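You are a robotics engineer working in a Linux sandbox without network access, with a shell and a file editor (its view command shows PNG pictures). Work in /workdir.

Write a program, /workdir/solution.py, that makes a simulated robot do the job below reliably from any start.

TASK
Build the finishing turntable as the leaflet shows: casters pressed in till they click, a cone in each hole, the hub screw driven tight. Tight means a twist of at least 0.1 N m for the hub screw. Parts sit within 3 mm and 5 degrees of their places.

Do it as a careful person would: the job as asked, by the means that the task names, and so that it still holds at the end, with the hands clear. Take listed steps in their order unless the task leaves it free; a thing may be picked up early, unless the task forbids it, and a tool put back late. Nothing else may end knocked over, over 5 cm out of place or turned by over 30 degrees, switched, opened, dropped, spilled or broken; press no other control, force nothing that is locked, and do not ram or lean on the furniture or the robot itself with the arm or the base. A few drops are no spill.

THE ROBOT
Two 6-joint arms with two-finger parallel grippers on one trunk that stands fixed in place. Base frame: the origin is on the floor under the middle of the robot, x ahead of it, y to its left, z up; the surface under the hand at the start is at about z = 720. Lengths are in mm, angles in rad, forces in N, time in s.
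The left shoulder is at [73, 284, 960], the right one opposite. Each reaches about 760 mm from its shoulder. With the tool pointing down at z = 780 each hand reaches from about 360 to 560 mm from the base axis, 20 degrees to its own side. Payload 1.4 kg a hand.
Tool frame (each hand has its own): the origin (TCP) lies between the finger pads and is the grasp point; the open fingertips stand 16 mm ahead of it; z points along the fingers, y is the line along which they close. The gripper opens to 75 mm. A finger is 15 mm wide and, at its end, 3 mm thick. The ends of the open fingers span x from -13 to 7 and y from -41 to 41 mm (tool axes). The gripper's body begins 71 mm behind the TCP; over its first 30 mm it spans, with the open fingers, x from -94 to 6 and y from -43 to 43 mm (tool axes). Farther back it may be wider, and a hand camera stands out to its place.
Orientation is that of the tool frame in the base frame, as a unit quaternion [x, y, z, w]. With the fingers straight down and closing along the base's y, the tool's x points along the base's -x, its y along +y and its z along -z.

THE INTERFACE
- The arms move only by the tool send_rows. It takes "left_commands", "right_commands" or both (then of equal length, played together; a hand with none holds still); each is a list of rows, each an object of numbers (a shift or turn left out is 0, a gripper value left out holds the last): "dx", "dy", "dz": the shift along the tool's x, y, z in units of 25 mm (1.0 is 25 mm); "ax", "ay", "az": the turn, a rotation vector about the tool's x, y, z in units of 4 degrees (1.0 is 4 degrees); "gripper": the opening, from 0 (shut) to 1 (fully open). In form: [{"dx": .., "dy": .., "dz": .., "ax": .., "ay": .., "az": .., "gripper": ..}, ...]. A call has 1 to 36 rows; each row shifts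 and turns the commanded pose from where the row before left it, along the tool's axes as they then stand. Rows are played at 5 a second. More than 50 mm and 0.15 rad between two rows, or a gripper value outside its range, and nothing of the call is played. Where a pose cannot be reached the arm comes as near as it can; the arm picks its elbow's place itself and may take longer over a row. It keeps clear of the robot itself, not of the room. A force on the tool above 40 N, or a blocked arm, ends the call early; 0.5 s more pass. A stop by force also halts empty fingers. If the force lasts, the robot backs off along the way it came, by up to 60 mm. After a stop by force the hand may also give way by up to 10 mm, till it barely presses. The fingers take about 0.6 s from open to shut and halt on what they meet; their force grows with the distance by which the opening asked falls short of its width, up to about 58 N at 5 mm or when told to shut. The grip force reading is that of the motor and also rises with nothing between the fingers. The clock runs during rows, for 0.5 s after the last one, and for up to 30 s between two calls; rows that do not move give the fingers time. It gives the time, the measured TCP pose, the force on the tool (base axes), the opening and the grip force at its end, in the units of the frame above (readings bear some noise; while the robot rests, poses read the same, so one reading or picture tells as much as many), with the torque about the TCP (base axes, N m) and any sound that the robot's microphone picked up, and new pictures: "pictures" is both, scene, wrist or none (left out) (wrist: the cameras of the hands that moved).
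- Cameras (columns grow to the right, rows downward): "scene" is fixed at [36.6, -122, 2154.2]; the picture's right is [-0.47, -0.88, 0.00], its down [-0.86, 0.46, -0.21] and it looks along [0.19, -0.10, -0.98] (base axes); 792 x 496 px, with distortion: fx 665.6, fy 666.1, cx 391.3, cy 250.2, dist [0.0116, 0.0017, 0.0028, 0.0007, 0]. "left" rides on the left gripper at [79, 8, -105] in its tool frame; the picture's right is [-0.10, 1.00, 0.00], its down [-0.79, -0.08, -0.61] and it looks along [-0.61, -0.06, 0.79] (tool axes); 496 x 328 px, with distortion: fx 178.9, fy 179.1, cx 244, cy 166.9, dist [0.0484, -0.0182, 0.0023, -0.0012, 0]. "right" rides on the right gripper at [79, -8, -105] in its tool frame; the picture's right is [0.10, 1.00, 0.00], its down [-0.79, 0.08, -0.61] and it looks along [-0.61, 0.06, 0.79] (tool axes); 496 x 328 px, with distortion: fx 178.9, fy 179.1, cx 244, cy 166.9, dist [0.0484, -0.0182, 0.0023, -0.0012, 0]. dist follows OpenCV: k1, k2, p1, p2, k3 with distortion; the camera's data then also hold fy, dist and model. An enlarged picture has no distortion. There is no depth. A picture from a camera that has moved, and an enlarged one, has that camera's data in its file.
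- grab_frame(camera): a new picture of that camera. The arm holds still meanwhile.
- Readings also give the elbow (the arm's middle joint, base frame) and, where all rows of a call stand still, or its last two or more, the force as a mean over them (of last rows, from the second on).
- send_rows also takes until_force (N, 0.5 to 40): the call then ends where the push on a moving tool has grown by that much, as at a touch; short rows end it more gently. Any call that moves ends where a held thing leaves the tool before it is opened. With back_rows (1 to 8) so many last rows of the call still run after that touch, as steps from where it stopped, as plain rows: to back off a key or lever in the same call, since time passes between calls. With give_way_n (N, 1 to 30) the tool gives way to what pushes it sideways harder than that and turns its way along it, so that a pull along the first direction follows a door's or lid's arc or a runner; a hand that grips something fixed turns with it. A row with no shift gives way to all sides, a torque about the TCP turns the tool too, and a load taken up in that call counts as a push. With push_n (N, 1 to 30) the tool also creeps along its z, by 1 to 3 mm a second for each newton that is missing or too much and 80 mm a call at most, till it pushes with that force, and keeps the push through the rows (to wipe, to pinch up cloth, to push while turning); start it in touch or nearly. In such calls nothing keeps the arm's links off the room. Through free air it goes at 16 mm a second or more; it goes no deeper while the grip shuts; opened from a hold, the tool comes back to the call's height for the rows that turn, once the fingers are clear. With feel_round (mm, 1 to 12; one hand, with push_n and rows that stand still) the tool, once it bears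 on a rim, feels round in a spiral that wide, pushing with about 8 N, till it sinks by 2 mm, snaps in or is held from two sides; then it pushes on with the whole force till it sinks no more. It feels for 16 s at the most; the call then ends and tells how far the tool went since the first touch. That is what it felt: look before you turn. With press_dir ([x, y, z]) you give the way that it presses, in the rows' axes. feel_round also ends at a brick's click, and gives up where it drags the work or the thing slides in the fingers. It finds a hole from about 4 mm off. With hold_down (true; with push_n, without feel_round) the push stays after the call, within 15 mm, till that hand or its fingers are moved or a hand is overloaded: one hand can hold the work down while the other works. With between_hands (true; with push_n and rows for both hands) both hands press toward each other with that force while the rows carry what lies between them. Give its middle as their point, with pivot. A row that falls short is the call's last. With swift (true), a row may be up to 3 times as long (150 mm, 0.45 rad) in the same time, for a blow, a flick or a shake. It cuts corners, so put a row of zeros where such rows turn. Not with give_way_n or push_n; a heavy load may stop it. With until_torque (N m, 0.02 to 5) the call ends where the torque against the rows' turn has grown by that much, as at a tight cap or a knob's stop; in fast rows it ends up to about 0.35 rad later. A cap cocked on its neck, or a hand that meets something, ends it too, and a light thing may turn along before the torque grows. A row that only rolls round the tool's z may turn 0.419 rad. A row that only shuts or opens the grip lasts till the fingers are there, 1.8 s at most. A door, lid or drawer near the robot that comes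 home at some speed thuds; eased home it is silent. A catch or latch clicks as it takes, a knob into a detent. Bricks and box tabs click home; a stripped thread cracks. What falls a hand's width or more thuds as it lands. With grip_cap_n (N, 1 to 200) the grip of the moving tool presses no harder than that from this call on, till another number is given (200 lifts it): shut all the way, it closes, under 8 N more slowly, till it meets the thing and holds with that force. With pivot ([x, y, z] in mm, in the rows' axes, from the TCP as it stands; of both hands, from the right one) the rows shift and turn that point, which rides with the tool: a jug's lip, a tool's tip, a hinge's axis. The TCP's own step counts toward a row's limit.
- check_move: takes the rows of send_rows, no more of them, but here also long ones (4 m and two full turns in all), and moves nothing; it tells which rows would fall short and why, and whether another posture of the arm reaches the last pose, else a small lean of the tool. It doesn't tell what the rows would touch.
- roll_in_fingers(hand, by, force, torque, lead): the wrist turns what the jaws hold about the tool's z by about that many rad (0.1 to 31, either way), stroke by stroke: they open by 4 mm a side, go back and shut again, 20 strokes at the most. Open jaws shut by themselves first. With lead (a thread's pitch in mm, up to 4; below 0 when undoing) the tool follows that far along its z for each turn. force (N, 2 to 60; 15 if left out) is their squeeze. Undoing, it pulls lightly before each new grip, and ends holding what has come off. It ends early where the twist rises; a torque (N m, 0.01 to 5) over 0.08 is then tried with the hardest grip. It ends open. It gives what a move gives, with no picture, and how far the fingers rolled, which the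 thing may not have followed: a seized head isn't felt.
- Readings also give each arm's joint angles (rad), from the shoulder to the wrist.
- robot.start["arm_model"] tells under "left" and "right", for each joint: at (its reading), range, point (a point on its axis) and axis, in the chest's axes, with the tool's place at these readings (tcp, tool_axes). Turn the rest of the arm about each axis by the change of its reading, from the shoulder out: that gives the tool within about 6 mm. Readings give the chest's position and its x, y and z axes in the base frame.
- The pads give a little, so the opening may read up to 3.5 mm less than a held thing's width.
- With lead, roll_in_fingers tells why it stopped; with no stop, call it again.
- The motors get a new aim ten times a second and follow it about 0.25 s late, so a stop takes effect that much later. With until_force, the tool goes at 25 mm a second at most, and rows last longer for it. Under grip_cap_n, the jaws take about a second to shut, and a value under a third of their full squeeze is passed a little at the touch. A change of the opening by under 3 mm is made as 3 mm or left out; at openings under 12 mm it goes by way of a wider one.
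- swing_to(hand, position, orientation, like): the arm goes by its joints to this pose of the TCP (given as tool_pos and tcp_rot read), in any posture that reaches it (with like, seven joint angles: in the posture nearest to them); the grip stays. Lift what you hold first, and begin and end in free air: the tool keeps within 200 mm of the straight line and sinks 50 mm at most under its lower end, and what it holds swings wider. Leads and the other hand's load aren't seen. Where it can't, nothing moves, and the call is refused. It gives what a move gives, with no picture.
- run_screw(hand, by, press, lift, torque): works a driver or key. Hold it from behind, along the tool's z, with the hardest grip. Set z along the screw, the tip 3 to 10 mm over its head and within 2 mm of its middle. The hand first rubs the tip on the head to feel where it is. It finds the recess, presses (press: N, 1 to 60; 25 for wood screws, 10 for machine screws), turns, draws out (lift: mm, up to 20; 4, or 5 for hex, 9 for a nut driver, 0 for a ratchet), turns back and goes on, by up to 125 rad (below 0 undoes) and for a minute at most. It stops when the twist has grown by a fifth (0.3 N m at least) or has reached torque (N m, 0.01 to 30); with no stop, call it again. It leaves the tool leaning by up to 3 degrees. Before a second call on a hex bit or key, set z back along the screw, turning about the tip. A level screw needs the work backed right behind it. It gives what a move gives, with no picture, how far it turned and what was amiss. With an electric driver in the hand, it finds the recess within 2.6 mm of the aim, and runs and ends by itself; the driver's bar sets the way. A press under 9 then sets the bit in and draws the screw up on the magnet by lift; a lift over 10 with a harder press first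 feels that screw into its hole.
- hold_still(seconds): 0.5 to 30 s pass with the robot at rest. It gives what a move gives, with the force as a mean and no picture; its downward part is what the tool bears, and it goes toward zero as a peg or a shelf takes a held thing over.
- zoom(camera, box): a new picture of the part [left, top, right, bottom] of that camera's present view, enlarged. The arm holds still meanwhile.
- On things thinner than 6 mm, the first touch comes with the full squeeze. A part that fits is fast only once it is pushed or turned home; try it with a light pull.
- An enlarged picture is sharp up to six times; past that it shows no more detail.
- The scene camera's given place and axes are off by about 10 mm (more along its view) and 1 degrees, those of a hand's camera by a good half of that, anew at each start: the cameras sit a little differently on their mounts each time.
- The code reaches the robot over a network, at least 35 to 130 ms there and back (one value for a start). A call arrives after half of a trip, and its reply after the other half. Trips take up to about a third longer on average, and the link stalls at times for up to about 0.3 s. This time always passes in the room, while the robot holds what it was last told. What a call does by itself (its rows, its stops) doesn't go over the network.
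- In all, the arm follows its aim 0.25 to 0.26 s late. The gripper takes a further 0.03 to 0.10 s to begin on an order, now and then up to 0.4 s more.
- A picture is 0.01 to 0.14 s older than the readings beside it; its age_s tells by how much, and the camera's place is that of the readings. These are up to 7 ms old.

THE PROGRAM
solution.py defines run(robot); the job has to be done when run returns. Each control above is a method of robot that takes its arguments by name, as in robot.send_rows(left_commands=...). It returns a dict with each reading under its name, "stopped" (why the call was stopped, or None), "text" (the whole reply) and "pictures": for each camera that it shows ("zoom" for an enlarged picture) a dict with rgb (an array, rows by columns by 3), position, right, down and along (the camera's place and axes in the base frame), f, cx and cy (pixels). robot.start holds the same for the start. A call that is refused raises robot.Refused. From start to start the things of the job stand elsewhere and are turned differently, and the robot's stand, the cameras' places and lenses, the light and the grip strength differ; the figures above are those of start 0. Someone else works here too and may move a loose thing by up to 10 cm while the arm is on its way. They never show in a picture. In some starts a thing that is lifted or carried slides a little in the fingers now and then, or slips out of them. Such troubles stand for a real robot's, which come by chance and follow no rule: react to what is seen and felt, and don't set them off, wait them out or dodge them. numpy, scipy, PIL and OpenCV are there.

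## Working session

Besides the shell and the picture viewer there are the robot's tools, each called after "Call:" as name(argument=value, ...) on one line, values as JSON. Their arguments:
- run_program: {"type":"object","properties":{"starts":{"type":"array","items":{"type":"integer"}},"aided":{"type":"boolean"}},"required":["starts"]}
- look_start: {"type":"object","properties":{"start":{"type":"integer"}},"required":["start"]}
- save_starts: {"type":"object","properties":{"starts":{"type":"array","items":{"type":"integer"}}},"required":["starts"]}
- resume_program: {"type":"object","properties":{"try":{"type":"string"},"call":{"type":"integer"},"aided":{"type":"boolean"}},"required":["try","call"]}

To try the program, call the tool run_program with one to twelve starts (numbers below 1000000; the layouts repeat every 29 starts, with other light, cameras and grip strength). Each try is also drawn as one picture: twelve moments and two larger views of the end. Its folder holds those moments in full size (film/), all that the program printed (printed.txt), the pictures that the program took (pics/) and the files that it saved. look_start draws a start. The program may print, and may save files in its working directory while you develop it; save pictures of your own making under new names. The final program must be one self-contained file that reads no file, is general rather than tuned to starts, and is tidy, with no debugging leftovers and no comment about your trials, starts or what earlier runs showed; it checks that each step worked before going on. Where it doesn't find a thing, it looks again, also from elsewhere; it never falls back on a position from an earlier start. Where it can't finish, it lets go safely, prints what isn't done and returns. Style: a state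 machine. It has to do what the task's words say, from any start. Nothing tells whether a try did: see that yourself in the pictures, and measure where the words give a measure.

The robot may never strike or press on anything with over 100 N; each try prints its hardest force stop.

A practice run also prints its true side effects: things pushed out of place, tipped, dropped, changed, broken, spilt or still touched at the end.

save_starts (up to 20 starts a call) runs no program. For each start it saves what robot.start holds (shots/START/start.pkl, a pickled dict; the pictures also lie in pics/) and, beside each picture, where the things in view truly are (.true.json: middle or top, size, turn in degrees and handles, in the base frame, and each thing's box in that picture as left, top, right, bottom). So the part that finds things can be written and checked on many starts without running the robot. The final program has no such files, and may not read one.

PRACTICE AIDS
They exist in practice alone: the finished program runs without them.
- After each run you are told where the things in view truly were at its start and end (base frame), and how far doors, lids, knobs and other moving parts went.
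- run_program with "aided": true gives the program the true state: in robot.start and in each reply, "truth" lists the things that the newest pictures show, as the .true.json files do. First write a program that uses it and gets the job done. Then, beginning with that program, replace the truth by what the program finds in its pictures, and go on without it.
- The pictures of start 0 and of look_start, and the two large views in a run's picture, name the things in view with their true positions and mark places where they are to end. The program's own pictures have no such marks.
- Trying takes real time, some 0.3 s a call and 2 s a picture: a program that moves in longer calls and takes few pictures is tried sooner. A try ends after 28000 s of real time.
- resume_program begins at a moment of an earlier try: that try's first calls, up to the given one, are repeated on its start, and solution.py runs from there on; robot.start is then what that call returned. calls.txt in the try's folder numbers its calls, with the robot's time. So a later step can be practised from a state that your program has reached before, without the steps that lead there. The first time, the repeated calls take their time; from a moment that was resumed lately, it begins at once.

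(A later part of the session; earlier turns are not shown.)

```bash
cd /workdir && cat dev/job.py | head -150; cat snap.py; cat src/i_parts.py
```

```text
# ---- dev wrapper for the whole job
import zlib as _zl, io as _io, os as _os, resource as _res
NAMES={'painting cone':CONE,'ball caster':CASTER,'bronze sleeve':SLEEVE,'hub washer':WASHER,'hub screw':SCREW,'turntable platter':PLATTER,'turntable base':BASE}
SHAPES={s.name:s for s in (BASE,PLATTER,PLATTER_RIM,CASTER_TRAY,CONE_TRAY,HUB_TRAY,BLOCK,DRIVER,HEAD,*KIT)}
_G=globals()
class _P(_pk.Pickler):
    def persistent_id(s,o):
        if o is s.job.robot: return ('robot',)
        if o is s.job.scene.ground: return ('ground',)
        if isinstance(o,(Plate,Solid,Driver)): return ('shape',o.name)
        if isinstance(o,type) and _G.get(o.__name__) is o: return ('class',o.__name__)
        if isinstance(o,np.ndarray) and o.dtype==np.uint8 and o.ndim==3: return ('zeros',o.shape)
class _U(_pk.Unpickler):
    def persistent_load(s,p):
        return {'robot':lambda:s.robot,'ground':lambda:np.zeros(FINE.shape,np.float32),'shape':lambda:SHAPES[p[1]],'class':lambda:_G[p[1]],'zeros':lambda:np.zeros(p[1],np.uint8)}[p[0]]()
def snapshot(job,state):
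    b=_io.BytesIO(); p=_P(b); p.job=job; p.dump(job)
    with open('states.pkl','ab') as f: _pk.dump((job.robot.n,job.robot.t,state.name,_zl.compress(b.getvalue())),f)
def snapshots(run):
    with open(f'/workdir/runs/{run}/states.pkl','rb') as f:
        while True:
            try: yield _pk.load(f)
            except Exception: return
def restore(blob,robot):
    u=_U(_io.BytesIO(_zl.decompress(blob))); u.robot=robot; job=u.load(); job.scene.lay_ground()
    class R: start=_pk.load(open('/workdir/runs/014_start0/log.pkl','rb'))[2]
    fresh=Job(R)
    for a,b in [(job,fresh),(job.cell,fresh.cell),(job.scene,fresh.scene),*zip(job.cell.arms.values(),fresh.cell.arms.values())]:
        for k,v in vars(b).items():
            if k not in vars(a) and k not in ('steps','filled','cones'): setattr(a,k,v)
    return job
def f1(x): return '('+' '.join('%.1f'%v for v in np.ravel(x))+')'
def f0(x): return '('+' '.join('%.0f'%v for v in np.ravel(x))+')'
def true_near(robot,shape,p):
    ts=[t for t in robot.truth or [] if NAMES.get(t['name']) is shape]
    if not ts: return ''
    t=min(ts,key=lambda t:length(np.array(t['centre'])-p)); return f"T{f0(t['centre'])}t{t['tilt']}"
def around(cls,name,after):
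    f=getattr(cls,name) if not isinstance(cls,dict) else cls[name]
    def g(*a,**k):
        t0=_time.process_time(); r=f(*a,**k); after(r,_time.process_time()-t0,*a,**k); return r
    if isinstance(cls,dict): cls[name]=g
    else: setattr(cls,name,g)
def say(*a): print('   ',*a)
def instrument(robot):
    S={'state':''}
    def kept(v,dt,a,*b,**k): keep(S['state'],v,n=robot.n,held=a.held and (a.held.shape.name,a.held.pose))
    around(Arm,'picture',kept)
    around(Hand,'peck',lambda r,dt,a,rim:say('peck depth %.1f'%r,'#%d'%robot.n))
    steer=Arm.steer
    def st2(a,target,point,tol,*b):
        n=robot.n; m0=target-place(a.pose@shift(*point)); steer(a,target,point,tol,*b); m=target-place(a.pose@shift(*point)); w=a.sinking(point)[0]
        if np.max(tol)>3: m,m0=[np.r_[(x+w*x[2])[:2],x[2]] for x in (m,m0)]
        say('steer',robot.n-n,f1(m0),'->',f1(m),'tilt %.1f'%tilt_of(a.pose@a.held.pose) if a.held else '','J3 %.2f'%a.q[2])
    Arm.steer=st2
    touch=Hand.touch_at
    def tch(a,h):
        b=a.foot; touch(a,h); m=a.foot-place(S['job'].move.seat.mouth); say('touch corr',f1(a.foot-b),'miss',f1(m[:2]))
    Hand.touch_at=tch
    around(Cell,'relate_platter',lambda r,dt,c,a,h:say('touch platter miss',f1(a.foot-place(S['job'].move.seat.mouth))))
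    def filled(r,dt,seat,views):
        fit=fit_pose(seat,np.eye(4) if r is None else r,views,spread_matrix(4,3),(4.0,2.5,1.5,1.0,0.6) if r is None else (0.6,))
        say('seat',seat.holds(r),'%.1f mm %.1f deg %.2f'%(length(carry(fit.pose,seat.shape.middle)-seat.shape.middle)[0],tilt_of(fit.pose),fit.support),f1([cone_votes(v,fit.pose) for v in views]) if seat.shape is CONE else '',f0(seat.middle),true_near(robot,seat.shape,seat.middle))
    around(Seat,'find',filled)
    around(Hand,'lower_into',lambda r,dt,a,g,s:say('lowered %.1f'%r,'#%d'%robot.n))

    def insp(r,dt,a):
        p=a.held.pose; say('held %.2f'%r,f1(a.pinched(p)),'lean %.1f %.1f'%(np.degrees(np.arctan2(p[0,2],-p[2,2])),np.degrees(np.arcsin(p[1,2]))),'h %.1f'%((a.pinched(p)-place(p))@p[:3,2]),'w',a.opening)
    around(Hand,'inspect',insp)
    around(Cell,'fit_plate',lambda r,dt,c,plate,view,*b:say('plate',plate.name,'%.2f'%r.support,'sight %.2f'%r.in_sight,f1(step_between(c.scene.fixtures[plate].pose,r.pose)[2:]*[57.3,1,1,1]),'#%d'%robot.n))
    around(_G,'find_parts',lambda r,dt,sc,*b:say('found %.0fs'%dt,'; '.join(f'{p.shape.name}{f0(p.middle)}t{tilt_of(p.pose):.0f} a{p.agreement:.2f} {true_near(robot,p.shape,p.middle) if len(r)<5 else ""}' for p in r)))
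    around(_G,'relocate',lambda r,dt,sc,part,*b:say('reloc',None if r is None else f1(place(r)-place(part.pose))))
    def pm(m,dt,c,part,*b):
        say('plan %.0fs'%dt,m and f"{m.arm.hand} cost {m.cost:.1f} {'seat' if m.seat else 'TABLE'}{f0(place(m.setting@m.grasp))} t{tilt_of(m.setting@m.grasp):.0f} slant {180-tilt_of(m.taking):.0f}/{180-tilt_of(m.setting):.0f} open {m.opening}")
    around(_G,'plan_move',pm)
    around(_G,'pin',lambda r,dt,*b:say('pin %.2f'%r))
    around(_G,'find_bit',lambda r,dt,v,g,s:say('bit %.2f'%r[1],'vs guess',f1(place(r[0])-place(g)),'miss',f1(place(r[0])-place(S['job'].screw_top)),'tilt %.1f'%tilt_of(r[0])))
    around(Hand,'grip',lambda r,dt,a,p:say('grip',a.opening))
    around(Calibration,'find_fingers',lambda r,dt,c,h,v:say('fingers',h,r))
    read=Arm.read
    def rd(a,reply):
        if reply.get('heard') and reply is not getattr(a,'reply',None): say('HEARD',reply['heard'],'#%d'%robot.n)
        read(a,reply)
    Arm.read=rd
    step=Job.step
    def st(job,state):
        S['state']=state.name; S['job']=job
        if job.cell.survey is None: snapshot(job,state)
        print(f'#{robot.n} {robot.t:.0f}s cpu{_time.process_time():.0f} {state.name}',job.free[0].shape.name if job.free else '',len(job.free))
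        age=(_time.time()-T0)/60
        alive=[d for d in _os.listdir('..') if d[:3]==_os.path.basename(_os.getcwd())[:3] and _os.path.exists(f'../{d}/out.txt') and not _os.path.exists(f'../{d}/done')]
        if STOP(job,state) or age>CAP or (age>SOFT and len(alive)<=FEW) or job.troubles>TROUBLES and not job.quitting:
            print('STOPPED age %.0f'%age); raise SystemError('stop')
        return step(job,state)
    Job.step=st
    for name in [s.name.lower() for s in State if s is not State.DONE]:
        def wrap(f):
            def g(job):
                try: return f(job)
                except (ValueError,IndexError): _tb.print_exc(file=_sys.stdout); raise
            return g
        setattr(Job,name,wrap(getattr(Job,name)))
    return S
def verdict(robot):
    robot.grab_frame(camera='scene'); T=robot.truth or []
    get=lambda n:[t for t in T if t['name']==n]
    for n in NAMES:
        print('END',n,' '.join(f"{f0(t['centre'])}t{t['tilt']}" for t in get(n)))
    print('END',[(t['name'][-5:],t['centre'],t.get('tilt',t.get('now'))) for t in T if 'screwdriver' in t['name']])
STOP,CAP,SOFT,FEW,TROUBLES=(lambda job,state:False),85,62,2,12
T0=_time.time()
def go(robot):
    S=instrument(robot)
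    try:
        if robot.start['time_s']>0:
            run=open('/workdir/resume.txt').read().split()[0]; t=robot.start['time_s']
            n,t0,name,blob=min(snapshots(run),key=lambda s:abs(s[1]-t)+1e-9*s[0]); print('resumed',n,t0,t,name)
            job=restore(blob,robot); robot.n,robot.t=n,t
            job.run(State[name])
        else: Job(robot).run()
    except SystemError: pass
    finally:
        print('END t %.0f calls %d cpu %.0f mem %d'%(robot.t,robot.n,_time.process_time(),_res.getrusage(0).ru_maxrss/1024))
        print('END wall %.0f min'%((_time.time()-T0)/60)); open('done','w')
        if robot.truth: verdict(robot)
import sys,time,os
from devtools import *
exec(source()); exec(open('dev/rec.py').read()); exec(open('dev/job.py').read())
class FakeRobot:
    Refused=KeyError; n=t=0; truth=None
def job_at(run,n,name=None):
    s=[s for s in snapshots(run) if s[0]>=n and name in (None,s[2])][0]; print('snapshot',s[:3]); return restore(s[3],FakeRobot())
def views(run,a,b=None):
    out=[]
    with open(f'/workdir/runs/{run}/views.pkl','rb') as f:
        while True:
            try: t=pickle.load(f)
            except Exception: break
            n=t[8].get('n',0)
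            if n>(b or a): break
            if n>=a:
                p=dict(t[1],rgb=cv2.imdecode(t[1]['rgb'],1)); v=View(p,*t[2:6]); v.pose,v.tool=t[6:8]; v.tag=t[0]; v.more=t[8]; v.n=n; out.append(v)
    return out
def draw(v,things,k=1,col=(255,255,0)):
    im=cv2.resize(np.ascontiguousarray(v.rgb[...,::-1]),None,fx=k,fy=k)
    for t in things:
        if v.scale(t.middle)<50:
            for u in t.shape.edges(v,t.pose).seen(v,t.pose)[1]:
                if abs(u).max()<3000: cv2.circle(im,tuple(np.rint((u+.5)*k-.5).astype(int)),1,col,-1)
    cv2.putText(im,f'{v.n} {v.tag}',(4,22),0,.7,(0,255,255),2)
    return im
# ---------------------------------------------------------------- finding the small parts

class Evidence:
    """What one view says for and against a part at each pixel (in per cent), given the fixtures."""

    ODD = DARK + 1

    def __init__(self, view, scene):
        self.view = view
        plates = [thing for thing in scene.fixtures.values() if isinstance(thing.shape, Plate)]
        maps = view.colours([thing.hulls()[:1] for thing in plates])
        beside = cv2.blur(maps[..., YELLOW], (int(view.focal / 15),) * 2) > 0.12
        maps[..., YELLOW] = np.maximum(maps[..., YELLOW], maps[..., PALE] * beside)
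        self.floor = np.full(view.rgb.shape[:2], TABLE, np.int16)
        for z in np.r_[np.arange(TABLE + 3, 800, 3), np.arange(800, min(view.eye[2] - 20, scene.ground.max()), 10)]:
            self.floor[FINE.seen_from(view, scene.ground, z) >= z] = z
        plain = np.maximum(maps[..., BARE], maps[..., WOOD] * (1 - maps[..., STEEL]) * (1 - maps[..., YELLOW]))
        self.votes = np.dstack([200 * maps[..., :self.ODD] - 100, 30 - 40 * plain]).astype(np.int8)
        self.free = view.clear.copy()
        self.free[:2], self.free[-2:], self.free[:, :2], self.free[:, -2:] = 0, 0, 0, 0
        for thing in scene.fixtures.values():
            self.explain(thing.hulls()[1:] if thing in plates else thing.hulls(), 2.0)
        for thing in scene.fitted:
            self.explain(thing.hulls())

    def explain(self, hulls, margin=1.0):
        """Pixels within these outlines no longer speak for or against another part."""
        for hull in hulls:
            scale = self.view.scale(hull.mean(0))
            if scale < 50:
                self.free[cv2.dilate(self.view.paint(self.view.blank(), [hull]), disc(margin * scale)) > 0] = 0

    def sees(self, point, slack=0.0):
        uv = self.view.project(point)
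        return bool(self.view.scale(point) < 50 and (uv > -slack).all() and (uv < self.view.size + slack).all())

    def worth(self, point):
        """How well this view shows a point."""
        row, column = self.view.index(self.view.project(point))
        shown = self.sees(point, -15 * self.view.scale(point)) and self.view.clear[row, column] and self.floor[row, column] < point[2] + 5
        return self.view.scale(point) * unit(self.view.eye - point)[2] * (1.0 if shown else 0.3)

    def weigh(self, solid, poses):
        """The area (mm2) that speaks for each of many poses less that against it, and the area that tells."""
        view = self.view
        eyes = carry(inverse(poses), view.eye[None])[:, 0]
        back = unit(eyes - solid.middle)
        facing = back @ solid.normals.T
        local = carry(inverse(view.pose) @ poses, solid.points)
        uv = local[..., :2] * (view.focal / np.maximum(local[..., 2:], 1)) + view.centre
        row, column = view.index(uv)
        height = poses[:, 2, :3] @ solid.points.T + poses[:, 2, 3:]
        weight = np.maximum(facing, 0) * solid.areas_seen(eyes) * self.free[row, column] * (height > self.floor[row, column] - 2)
        votes = self.votes[row, column, solid.colours] / 100
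        if solid.metal:
            mirrored = 2 * facing * (poses[:, 2, :3] @ solid.normals.T) - (poses[:, 2, :3] * back).sum(1)[:, None]
            dim, odd = (mirrored < 0.2) & (solid.colours != DARK), self.votes[row, column, self.ODD] / 100
            votes = np.where(dim, np.maximum(odd, 0.5 * votes) / 0.4, np.maximum(votes, 2 * odd - 0.9))
            weight = weight * np.where(dim, 0.4, 1)
        return (weight * votes).sum(-1), weight.sum(-1)

    def seeds(self, colour):
        """Points on the ground under unexplained patches of a colour."""
        patches = ((self.votes[..., colour] > -20) & (self.free > 0)).astype(np.uint8)
        patches = cv2.morphologyEx(patches, cv2.MORPH_CLOSE, disc(1))
        count, labels, stats, middles = cv2.connectedComponentsWithStats(patches)
        for label in range(1, count):
            pixels = np.argwhere(labels == label)[:, ::-1] if stats[label, 4] >= 6 else None
            if pixels is None:
                continue
            points = self.view.at_height(pixels, self.floor[labels == label][:, None] + 12)
            area = len(pixels) / self.view.scale(points.mean(0)) ** 2
            if 20 < area < 3500:
                cells = np.unique(np.rint((points - points.mean(0))[:, :2] / 30), axis=0, return_inverse=True)[1].ravel()
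                for cell in np.nonzero(np.bincount(cells) > len(points) * min(150 / area, 0.3))[0]:
                    yield points[cells == cell].mean(0)

    def halo(self, thing):
        """The share of a part's surroundings that has the part's colour too."""
        scale = self.view.scale(thing.middle)
        inside = self.view.paint(self.view.blank(), thing.hulls())
        around = (cv2.dilate(inside, disc(6 * scale)) > cv2.dilate(inside, disc(2.5 * scale))) & (self.free > 0)
        return (self.votes[..., thing.shape.colour][around] > 0).sum(), around.sum()


class Guess(Thing):
    """A part's likeliest pose near a point. Its gain is the area that speaks for it, edges included,
    and its agreement that area's share of the whole."""

    RESTING, PROPPED = spread_matrix((0.3, 0.3, 15), (3, 3, 1)), spread_matrix(12, 3)

    def __init__(self, solid, seed, eye, scene, evidence):
        evidence = sorted((e for e in evidence if e.sees(seed, 10)), key=lambda e: -e.worth(seed))
        self.shape, self.scene, self.evidence, self.gain, self.agreement = solid, scene, evidence[:4], 0.0, 0.0
        level = np.ptp(scene.ground_at(seed + np.r_[ring(solid.extent / 2, 0, 12), ring(0.8 * solid.extent, 0, 20)])) < 2
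        tilts = solid.rests if level else sorted({*solid.rests, *range(20, 180, 28)})
        turns = np.concatenate([grid([0] if tilt % 180 == 0 else range(0, 360, 30), [tilt]) for tilt in tilts])
        holes = scene.holes()
        starts = [np.array([*hole, 0, 0]) for hole in holes[length(holes - seed[:2]) < 25]]
        starts += [self.centred(seed, eye, 0, 0, [[0, 0, solid.height]])]
        spots = np.array([self.centred(seed, eye, *turned, solid.bulk) for turned in turns] + starts)
        gains = self.rate(scene.dropped(solid, spots))[0]
        if gains.max() > -0.03 * solid.areas.sum():
            order = [k for k in np.argsort(-gains) if (gains[spots[:, 3] == spots[k, 3]] > gains[k]).sum() < 3]
            chosen = {*order[:6], *np.nonzero(spots[:, 3] % 180 == 0)[0]}
            _, fit, self.edge_gain = max((self.polish(spots[k], level) for k in chosen), key=lambda trial: trial[0])
            self.pose = fit.pose
            self.review()

    def centred(self, seed, eye, heading, tilt, mark):
        """The spot at which a part so turned has a mark (in its own axes) on the line from the eye to the seed."""
        pose = self.scene.dropped(self.shape, np.array([[*seed[:2], heading, tilt]]))[0]
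        mark, middle = carry(pose, np.r_[mark, self.shape.middle])
        return np.r_[(seed + (eye - seed) * (mark - seed)[2] / (eye - seed)[2] + middle - mark)[:2], heading, tilt]

    def rate(self, poses):
        gain, area, total = np.zeros(len(poses)), np.zeros(len(poses)), 1e-9
        for evidence in self.evidence:
            weight = min(evidence.view.scale(place(poses[0])), 3.0)
            more, seen = evidence.weigh(self.shape, poses)
            gain, area, total = gain + weight * more, area + weight * seen, total + weight
        resting = abs(tilt_of(poses)[:, None] - self.shape.rests).min(1) < 2
        return (gain - np.where(resting, 0, 0.06) * area) / total, area / total

    def polish(self, spot, level):
        """Improve a spot by colour and then by edges; gives the gain, the fit and the edges' part of the gain."""
        moves = np.r_[np.zeros((1, 4)), np.diag([1, 1, 4, 0 if level else 3]), np.diag([-1, -1, -4, 0 if level else -3])]
        for size in (4, 4, 4, 2, 2, 2, 1, 1, 1):
            gains = self.rate(self.scene.dropped(self.shape, spot + size * moves))[0]
            spot = spot + size * moves[gains.argmax()]
        prior = self.RESTING if spot[3] in self.shape.rests else self.PROPPED
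        fit = fit_pose(self.shape, self.scene.dropped(self.shape, spot[None])[0], [e.view for e in self.evidence[:2]], prior,
                       (2.5, 1.5, 1.0))
        edge_gain = 5 * fit.count * (fit.support - 0.35)
        return self.rate(fit.pose[None])[0][0] + edge_gain, fit, edge_gain

    def review(self):
        (gain,), (area,) = self.rate(self.pose[None])
        alike, around = np.sum([evidence.halo(self) for evidence in self.evidence] + [(0, 1)], 0)
        self.gain = gain + min(self.edge_gain, max(gain, 0)) - area * 1.5 * max(alike / around - 0.1, 0)
        self.agreement = self.gain / (area + 0.015 * self.shape.areas.sum())


def relocate(scene, part, view, span=9.0):
    """Fit a part anew in a view that may show it some millimetres off. Gives its pose, or None if
    neither colour nor edges bear it out; a part that is mostly hidden keeps its pose."""
    evidence, solid = Evidence(view, scene), part.shape
    across = np.linspace(-span, span, 15)
    offsets = grid(across, across, [0]) @ view.pose[:3, :3].T
    poses = shift(*offsets.T) @ part.pose
    gain, area = evidence.weigh(solid, poses)
    whole = solid.areas.sum() / 4
    merit = gain / whole + edge_score(solid.edges(view, part.pose), poses, view, 1.0) - 0.1 * (length(offsets) / span) ** 2
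    if np.median(area) < 0.25 * whole:
        return part.pose
    fit = fit_pose(solid, poses[merit.argmax()], [view], spread_matrix((1, 1, 8), (3, 3, 1.5)), (1.8, 1.2, 0.8, 0.6), part.pose)
    (gain,), (area,) = evidence.weigh(solid, fit.pose[None])
    borne_out = fit.support > 0.42 or gain > -0.2 * area and fit.support > 0.55 * min(area / whole, 0.6)
    return fit.pose if borne_out or area < 0.3 * whole else None


def find_parts(scene, evidence, wanted, near, radius, least):
    """The parts that best explain the views with at least that agreement, at most so many of each kind as wanted."""
    guesses, found = [], []
    for colour in {solid.colour for solid in wanted}:
        seeds = []
        for seed, eye in ((seed, e.view.eye) for e in evidence for seed in e.seeds(colour)):
            if length((seed - near)[:2]) < radius and not scene.crowded[COARSE.index(seed)] \
                    and all(length((seed - other)[:2]) > 9 for other, its_eye in seeds if len(evidence) > 2 or (eye == its_eye).all()):
                seeds.append((seed, eye))
                guesses += [Guess(solid, seed, eye, scene, evidence) for solid in wanted if solid.colour == colour]
    while True:
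        guesses = [guess for guess in guesses
                   if guess.agreement > least and wanted[guess.shape] > sum(part.shape is guess.shape for part in found)]
        if not guesses:
            return found
        best = max(guesses, key=lambda guess: guess.gain * guess.agreement)
        found.append(best)
        for one in best.evidence:
            one.explain(best.hulls())
        guesses = [guess for guess in guesses if best.distance(guess.middle[None])[0] > 3]
        for guess in guesses:
            if length(guess.middle - best.middle) < 80:
                guess.review()
```

```bash
cd /workdir && sed -n '/^#274/,$p' runs/031_start1/out.txt | cut -c1-150 | head -70
```

```text
#274 471s cpu114 PLAN caster 12
    plan 0s left cost 3.9 seat(380 -131 731) t0 slant 30/30 open 36.0
#274 471s cpu114 TAKE caster 12
    reloc None
TAKE: the caster isn't under the hand
#276 474s cpu114 RECOVER caster 12
#281 480s cpu114 CHOOSE caster 12
#281 480s cpu114 EXAMINE caster 12
    found 1s cone(569 -468 745)t0 a1.04 T(571 -473 743)t0; caster(522 -481 734)t0 a1.46 T(523 -485 732)t0
#285 491s cpu116 PLAN caster 12
    plan 0s right cost 0.6 seat(375 -67 731) t0 slant 10/10 open 36.0
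#285 491s cpu116 TAKE caster 12
    reloc (-1.1 -0.8 -0.1)
    reloc (0.5 0.1 0.9)
    steer 5 (-0.7 0.1 -5.4) -> (-0.8 0.5 -3.5)  J3 0.96
    grip 20.4
#298 512s cpu117 CARRY caster 12
    held 0.68 (-1.1 0.1 11.2) lean -10.1 0.2 h 20.3 w 20.4
    plan 0s right cost 0.2 seat(375 -67 731) t0 slant 10/10 open 20.4
    plate base 0.95 sight 0.85 (-0.2 0.2 0.3 -0.0) #302
#302 519s cpu117 INSERT caster 12
    held 0.70 (-1.2 0.1 11.2) lean -10.0 0.2 h 20.5 w 20.4
    plate base 0.91 sight 0.80 (0.0 0.9 0.4 0.6) #305
    steer 5 (1.4 1.1 -0.4) -> (2.6 0.3 0.1) tilt 0.2 J3 1.70
    peck depth 1.4 #313
    held 0.71 (-1.5 0.1 11.3) lean -9.7 0.2 h 20.8 w 20.4
    plate base 0.95 sight 0.70 (0.0 -0.4 0.9 -0.6) #315
    touch corr (-0.7 -0.4 1.1) miss (-1.4 -1.1)
    plate base 0.91 sight 0.77 (0.2 -1.1 0.3 -0.6) #317
    steer 5 (1.6 1.1 2.2) -> (0.9 -0.1 2.2) tilt 0.3 J3 1.71
    peck depth 5.4 #323
    lowered 2.8 #324
#327 550s cpu118 CLICK caster 12
    plate base 0.95 sight 0.76 (-0.1 -0.6 -0.8 0.3) #329
    steer 3 (0.6 1.8 -1.6) -> (0.2 -0.2 -1.5)  J3 1.44
    HEARD snap #337
#339 568s cpu118 CHOOSE caster 11
#339 568s cpu118 EXAMINE caster 11
    found 0s 
    found 0s 
#345 584s cpu119 SEARCH caster 11
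    found 5s cone(567 -74 745)t0 a1.11 T(572 -78 743)t0; screw(554 -23 724)t81 a1.63 
#352 589s cpu125 CHOOSE caster 11
#352 589s cpu125 SEARCH caster 11
    found 5s cone(567 -75 745)t0 a1.17 T(572 -78 743)t0; screw(554 -23 724)t81 a1.65 
#359 599s cpu132 CHOOSE caster 11
#359 599s cpu132 SEARCH caster 11
    found 1s screw(552 -20 724)t81 a1.46 
#366 612s cpu133 CHOOSE caster 11
#366 612s cpu133 SEARCH caster 11
    found 9s 
#373 619s cpu143 CHOOSE caster 11
#373 619s cpu143 SEARCH caster 11
    found 5s cone(568 -73 743)t0 a1.12 T(572 -78 743)t0; cone(561 -194 743)t0 a1.01 T(565 -198 743)t0; screw(553 -19 724)t81 a0.81 
#380 638s cpu150 CHOOSE caster 11
#380 638s cpu150 SEARCH caster 11
    found 4s sleeve(358 245 743)t0 a0.65 T(366 243 743)t0
#387 654s cpu154 CHOOSE caster 11
#387 654s cpu154 SEARCH caster 11
    found 2s cone(567 -73 744)t0 a1.15 T(572 -78 743)t0; cone(555 -190 741)t39 a1.23 T(565 -198 743)t0; screw(553 -18 724)t81 a0.95 
#394 670s cpu157 CHOOSE caster 11
#394 670s cpu157 SEARCH caster 11
    found 1s cone(286 -10 741)t38 a1.10 T(298 -14 743)t0
#401 684s cpu158 CHOOSE caster 11
#401 684s cpu158 SEARCH caster 11
    found 11s 
#408 692s cpu170 CHOOSE caster 11
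#408 692s cpu170 SEARCH caster 11
    found 1s washer(281 215 725)t0 a1.11 T(290 212 724)t0; sleeve(357 247 743)t0 a0.70 T(366 243 743)t0
#415 709s cpu172 CHOOSE caster 11
```

```bash
cd /workdir && cat w.py; COLS=5 python w.py 031_start1:275,343-365
```

```text
exec(open('snap.py').read())
# w.py START:a-b,c ... : views with the held part drawn
ims=[]; cols=int(os.environ.get('COLS',5)); W=1960//cols if cols>4 else 496
for spec in sys.argv[1:]:
    run,ns=spec.split(':'); run=run if '_' in run else open('batch').read().strip()+'_start'+run
    for part in ns.split(','):
        a,b=map(int,(part+'-'+part).split('-')[:2])
        for v in views(run,a,b):
            h=v.more.get('held'); v.tag=run[9:]+v.tag[:5]
            ims.append(cv2.resize(draw(v,[Thing(SHAPES[h[0]],v.tool@h[1])] if h else []),(W,W*328//496),interpolation=cv2.INTER_AREA))
while len(ims)%cols: ims.append(ims[0]*0)
cv2.imwrite('view/a.png',np.vstack([np.hstack(ims[i:i+cols]) for i in range(0,len(ims),cols)]))
```

View /workdir/view/a.png

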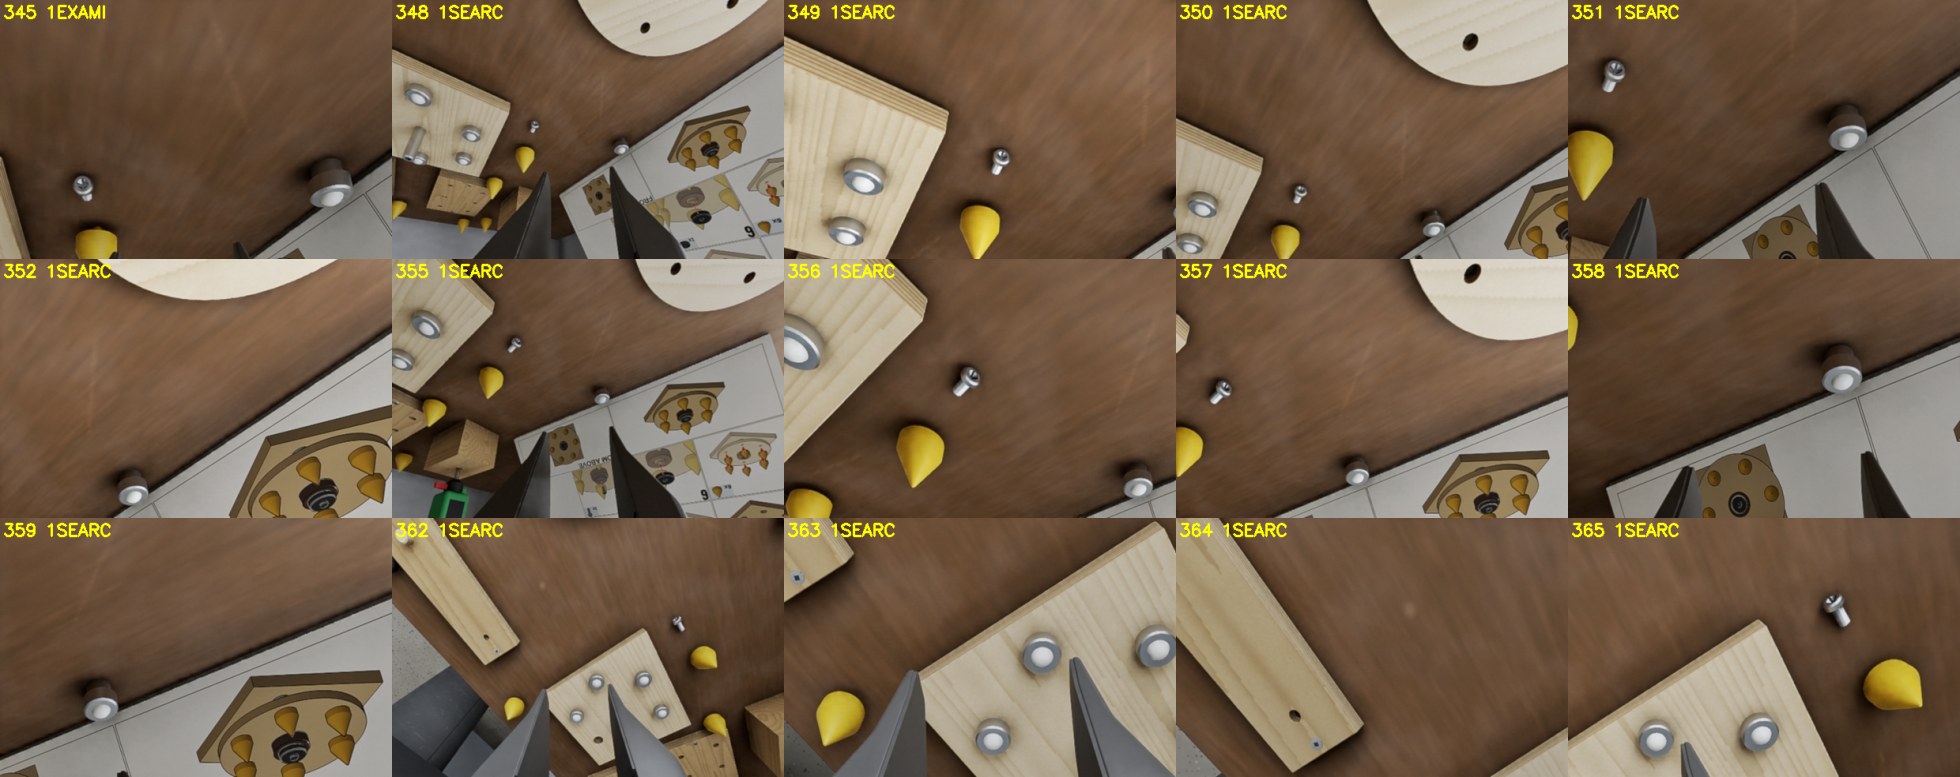

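```bash
cd /workdir && sed -n '/^#2[01][0-9] /,/^#39[0-9] /p' runs/031_start8/out.txt | cut -c1-170 | grep -v "plate base\|steer\|CHOOSE" | head -64; COLS=6 python w.py 031_start8:210-226,345-375
```

```text
#211 374s cpu82 EXAMINE caster 13
    found 0s caster(530 -339 732)t0 a1.41 T(526 -336 732)t0
#215 385s cpu82 PLAN caster 13
    plan 0s right cost 3.8 seat(469 80 732) t0 slant 25/25 open 36.0
#215 385s cpu83 TAKE caster 13
    reloc (0.6 0.2 1.6)
    reloc (-0.8 0.1 -0.7)
    grip 20.5
#225 401s cpu84 CARRY caster 13
    held 0.71 (-1.1 0.1 11.5) lean -24.6 -0.0 h 16.1 w 20.5
    plan 0s right cost 2.5 seat(469 80 732) t0 slant 24/25 open 20.5
CARRY: the right arm was stopped: stopped in row 8 (right hand): the held thing left the tool; the commanded pose is now the measured one
#227 404s cpu84 RECOVER caster 13
the caster has slipped out of the right hand
#230 407s cpu85 EXAMINE caster 13
    found 0s caster(257 -279 732)t0 a1.38 T(253 -278 732)t0
#232 412s cpu85 PLAN caster 13
    plan 0s left cost 6.7 seat(535 189 732) t0 slant 35/35 open 36.0
#232 412s cpu86 TAKE caster 13
    reloc (-3.0 -0.5 3.4)
    reloc (-0.9 0.5 -0.7)
    grip 20.2
#247 440s cpu86 CARRY caster 13
    held 0.76 (-1.5 0.0 12.0) lean -34.4 0.2 h 15.0 w 20.2
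    plan 0s left cost 10.3 seat(535 189 732) t0 slant 34/35 open 20.2
#251 447s cpu87 INSERT caster 13
    held 0.63 (-1.6 0.1 12.1) lean -34.5 0.0 h 15.1 w 20.2
    peck depth 0.3 #257
    held 0.69 (-1.5 0.0 12.0) lean -34.5 0.1 h 15.1 w 20.2
    touch corr (0.0 -0.0 -0.0) miss (-0.3 -0.4)
    peck depth -0.0 #262
    held 0.70 (-1.6 0.0 12.1) lean -34.6 0.1 h 15.1 w 20.2
    touch corr (0.2 -0.1 -0.1) miss (0.2 -0.4)
    peck depth 5.6 #272
    lowered 2.8 #273
#276 476s cpu88 CLICK caster 13
    HEARD snap #283
#285 492s cpu88 EXAMINE caster 12
    found 0s caster(303 -44 733)t0 a1.37 T(299 -44 732)t0
#289 503s cpu89 PLAN caster 12
    plan 0s left cost 0.2 seat(468 79 731) t0 slant 0/0 open 36.0
#289 503s cpu90 TAKE caster 12
    reloc (-0.6 -2.5 0.8)
    reloc (-0.7 -0.4 0.4)
    grip 20.2
#301 528s cpu91 CARRY caster 12
    held 0.79 (-0.6 0.1 11.0) lean -0.2 0.0 h 18.6 w 20.2
    plan 0s left cost 0.0 seat(468 79 731) t0 slant 1/0 open 20.2
#305 532s cpu91 INSERT caster 12
    held 0.75 (-0.5 0.1 11.0) lean -0.2 0.1 h 18.4 w 20.2
    peck depth 0.6 #316
    held 0.80 (-0.6 0.1 11.0) lean -0.2 -0.1 h 18.6 w 20.2
    touch corr (-0.3 0.4 0.7) miss (-0.5 0.1)
    peck depth 2.9 #323
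    peck depth 6.9 #331
    lowered 3.7 #331
#334 568s cpu92 CLICK caster 12
    HEARD snap #345
#347 585s cpu92 SEARCH caster 11
    found 4s cone(395 -229 744)t0 a0.87 T(390 -227 743)t0; cone(445 -304 744)t0 a0.83 T(441 -301 743)t0; caster(541 -394 731)t0 a0.95 T(538 -392 728)t180; screw(578 -410 
#356 598s cpu97 EXAMINE caster 11
    found 1s caster(542 -393 731)t0 a0.66 T(538 -392 728)t180
#359 606s cpu98 PLAN caster 11
    plan 0s right cost 11.7 seat(470 189 731) t0 slant 40/40 open 36.0
```

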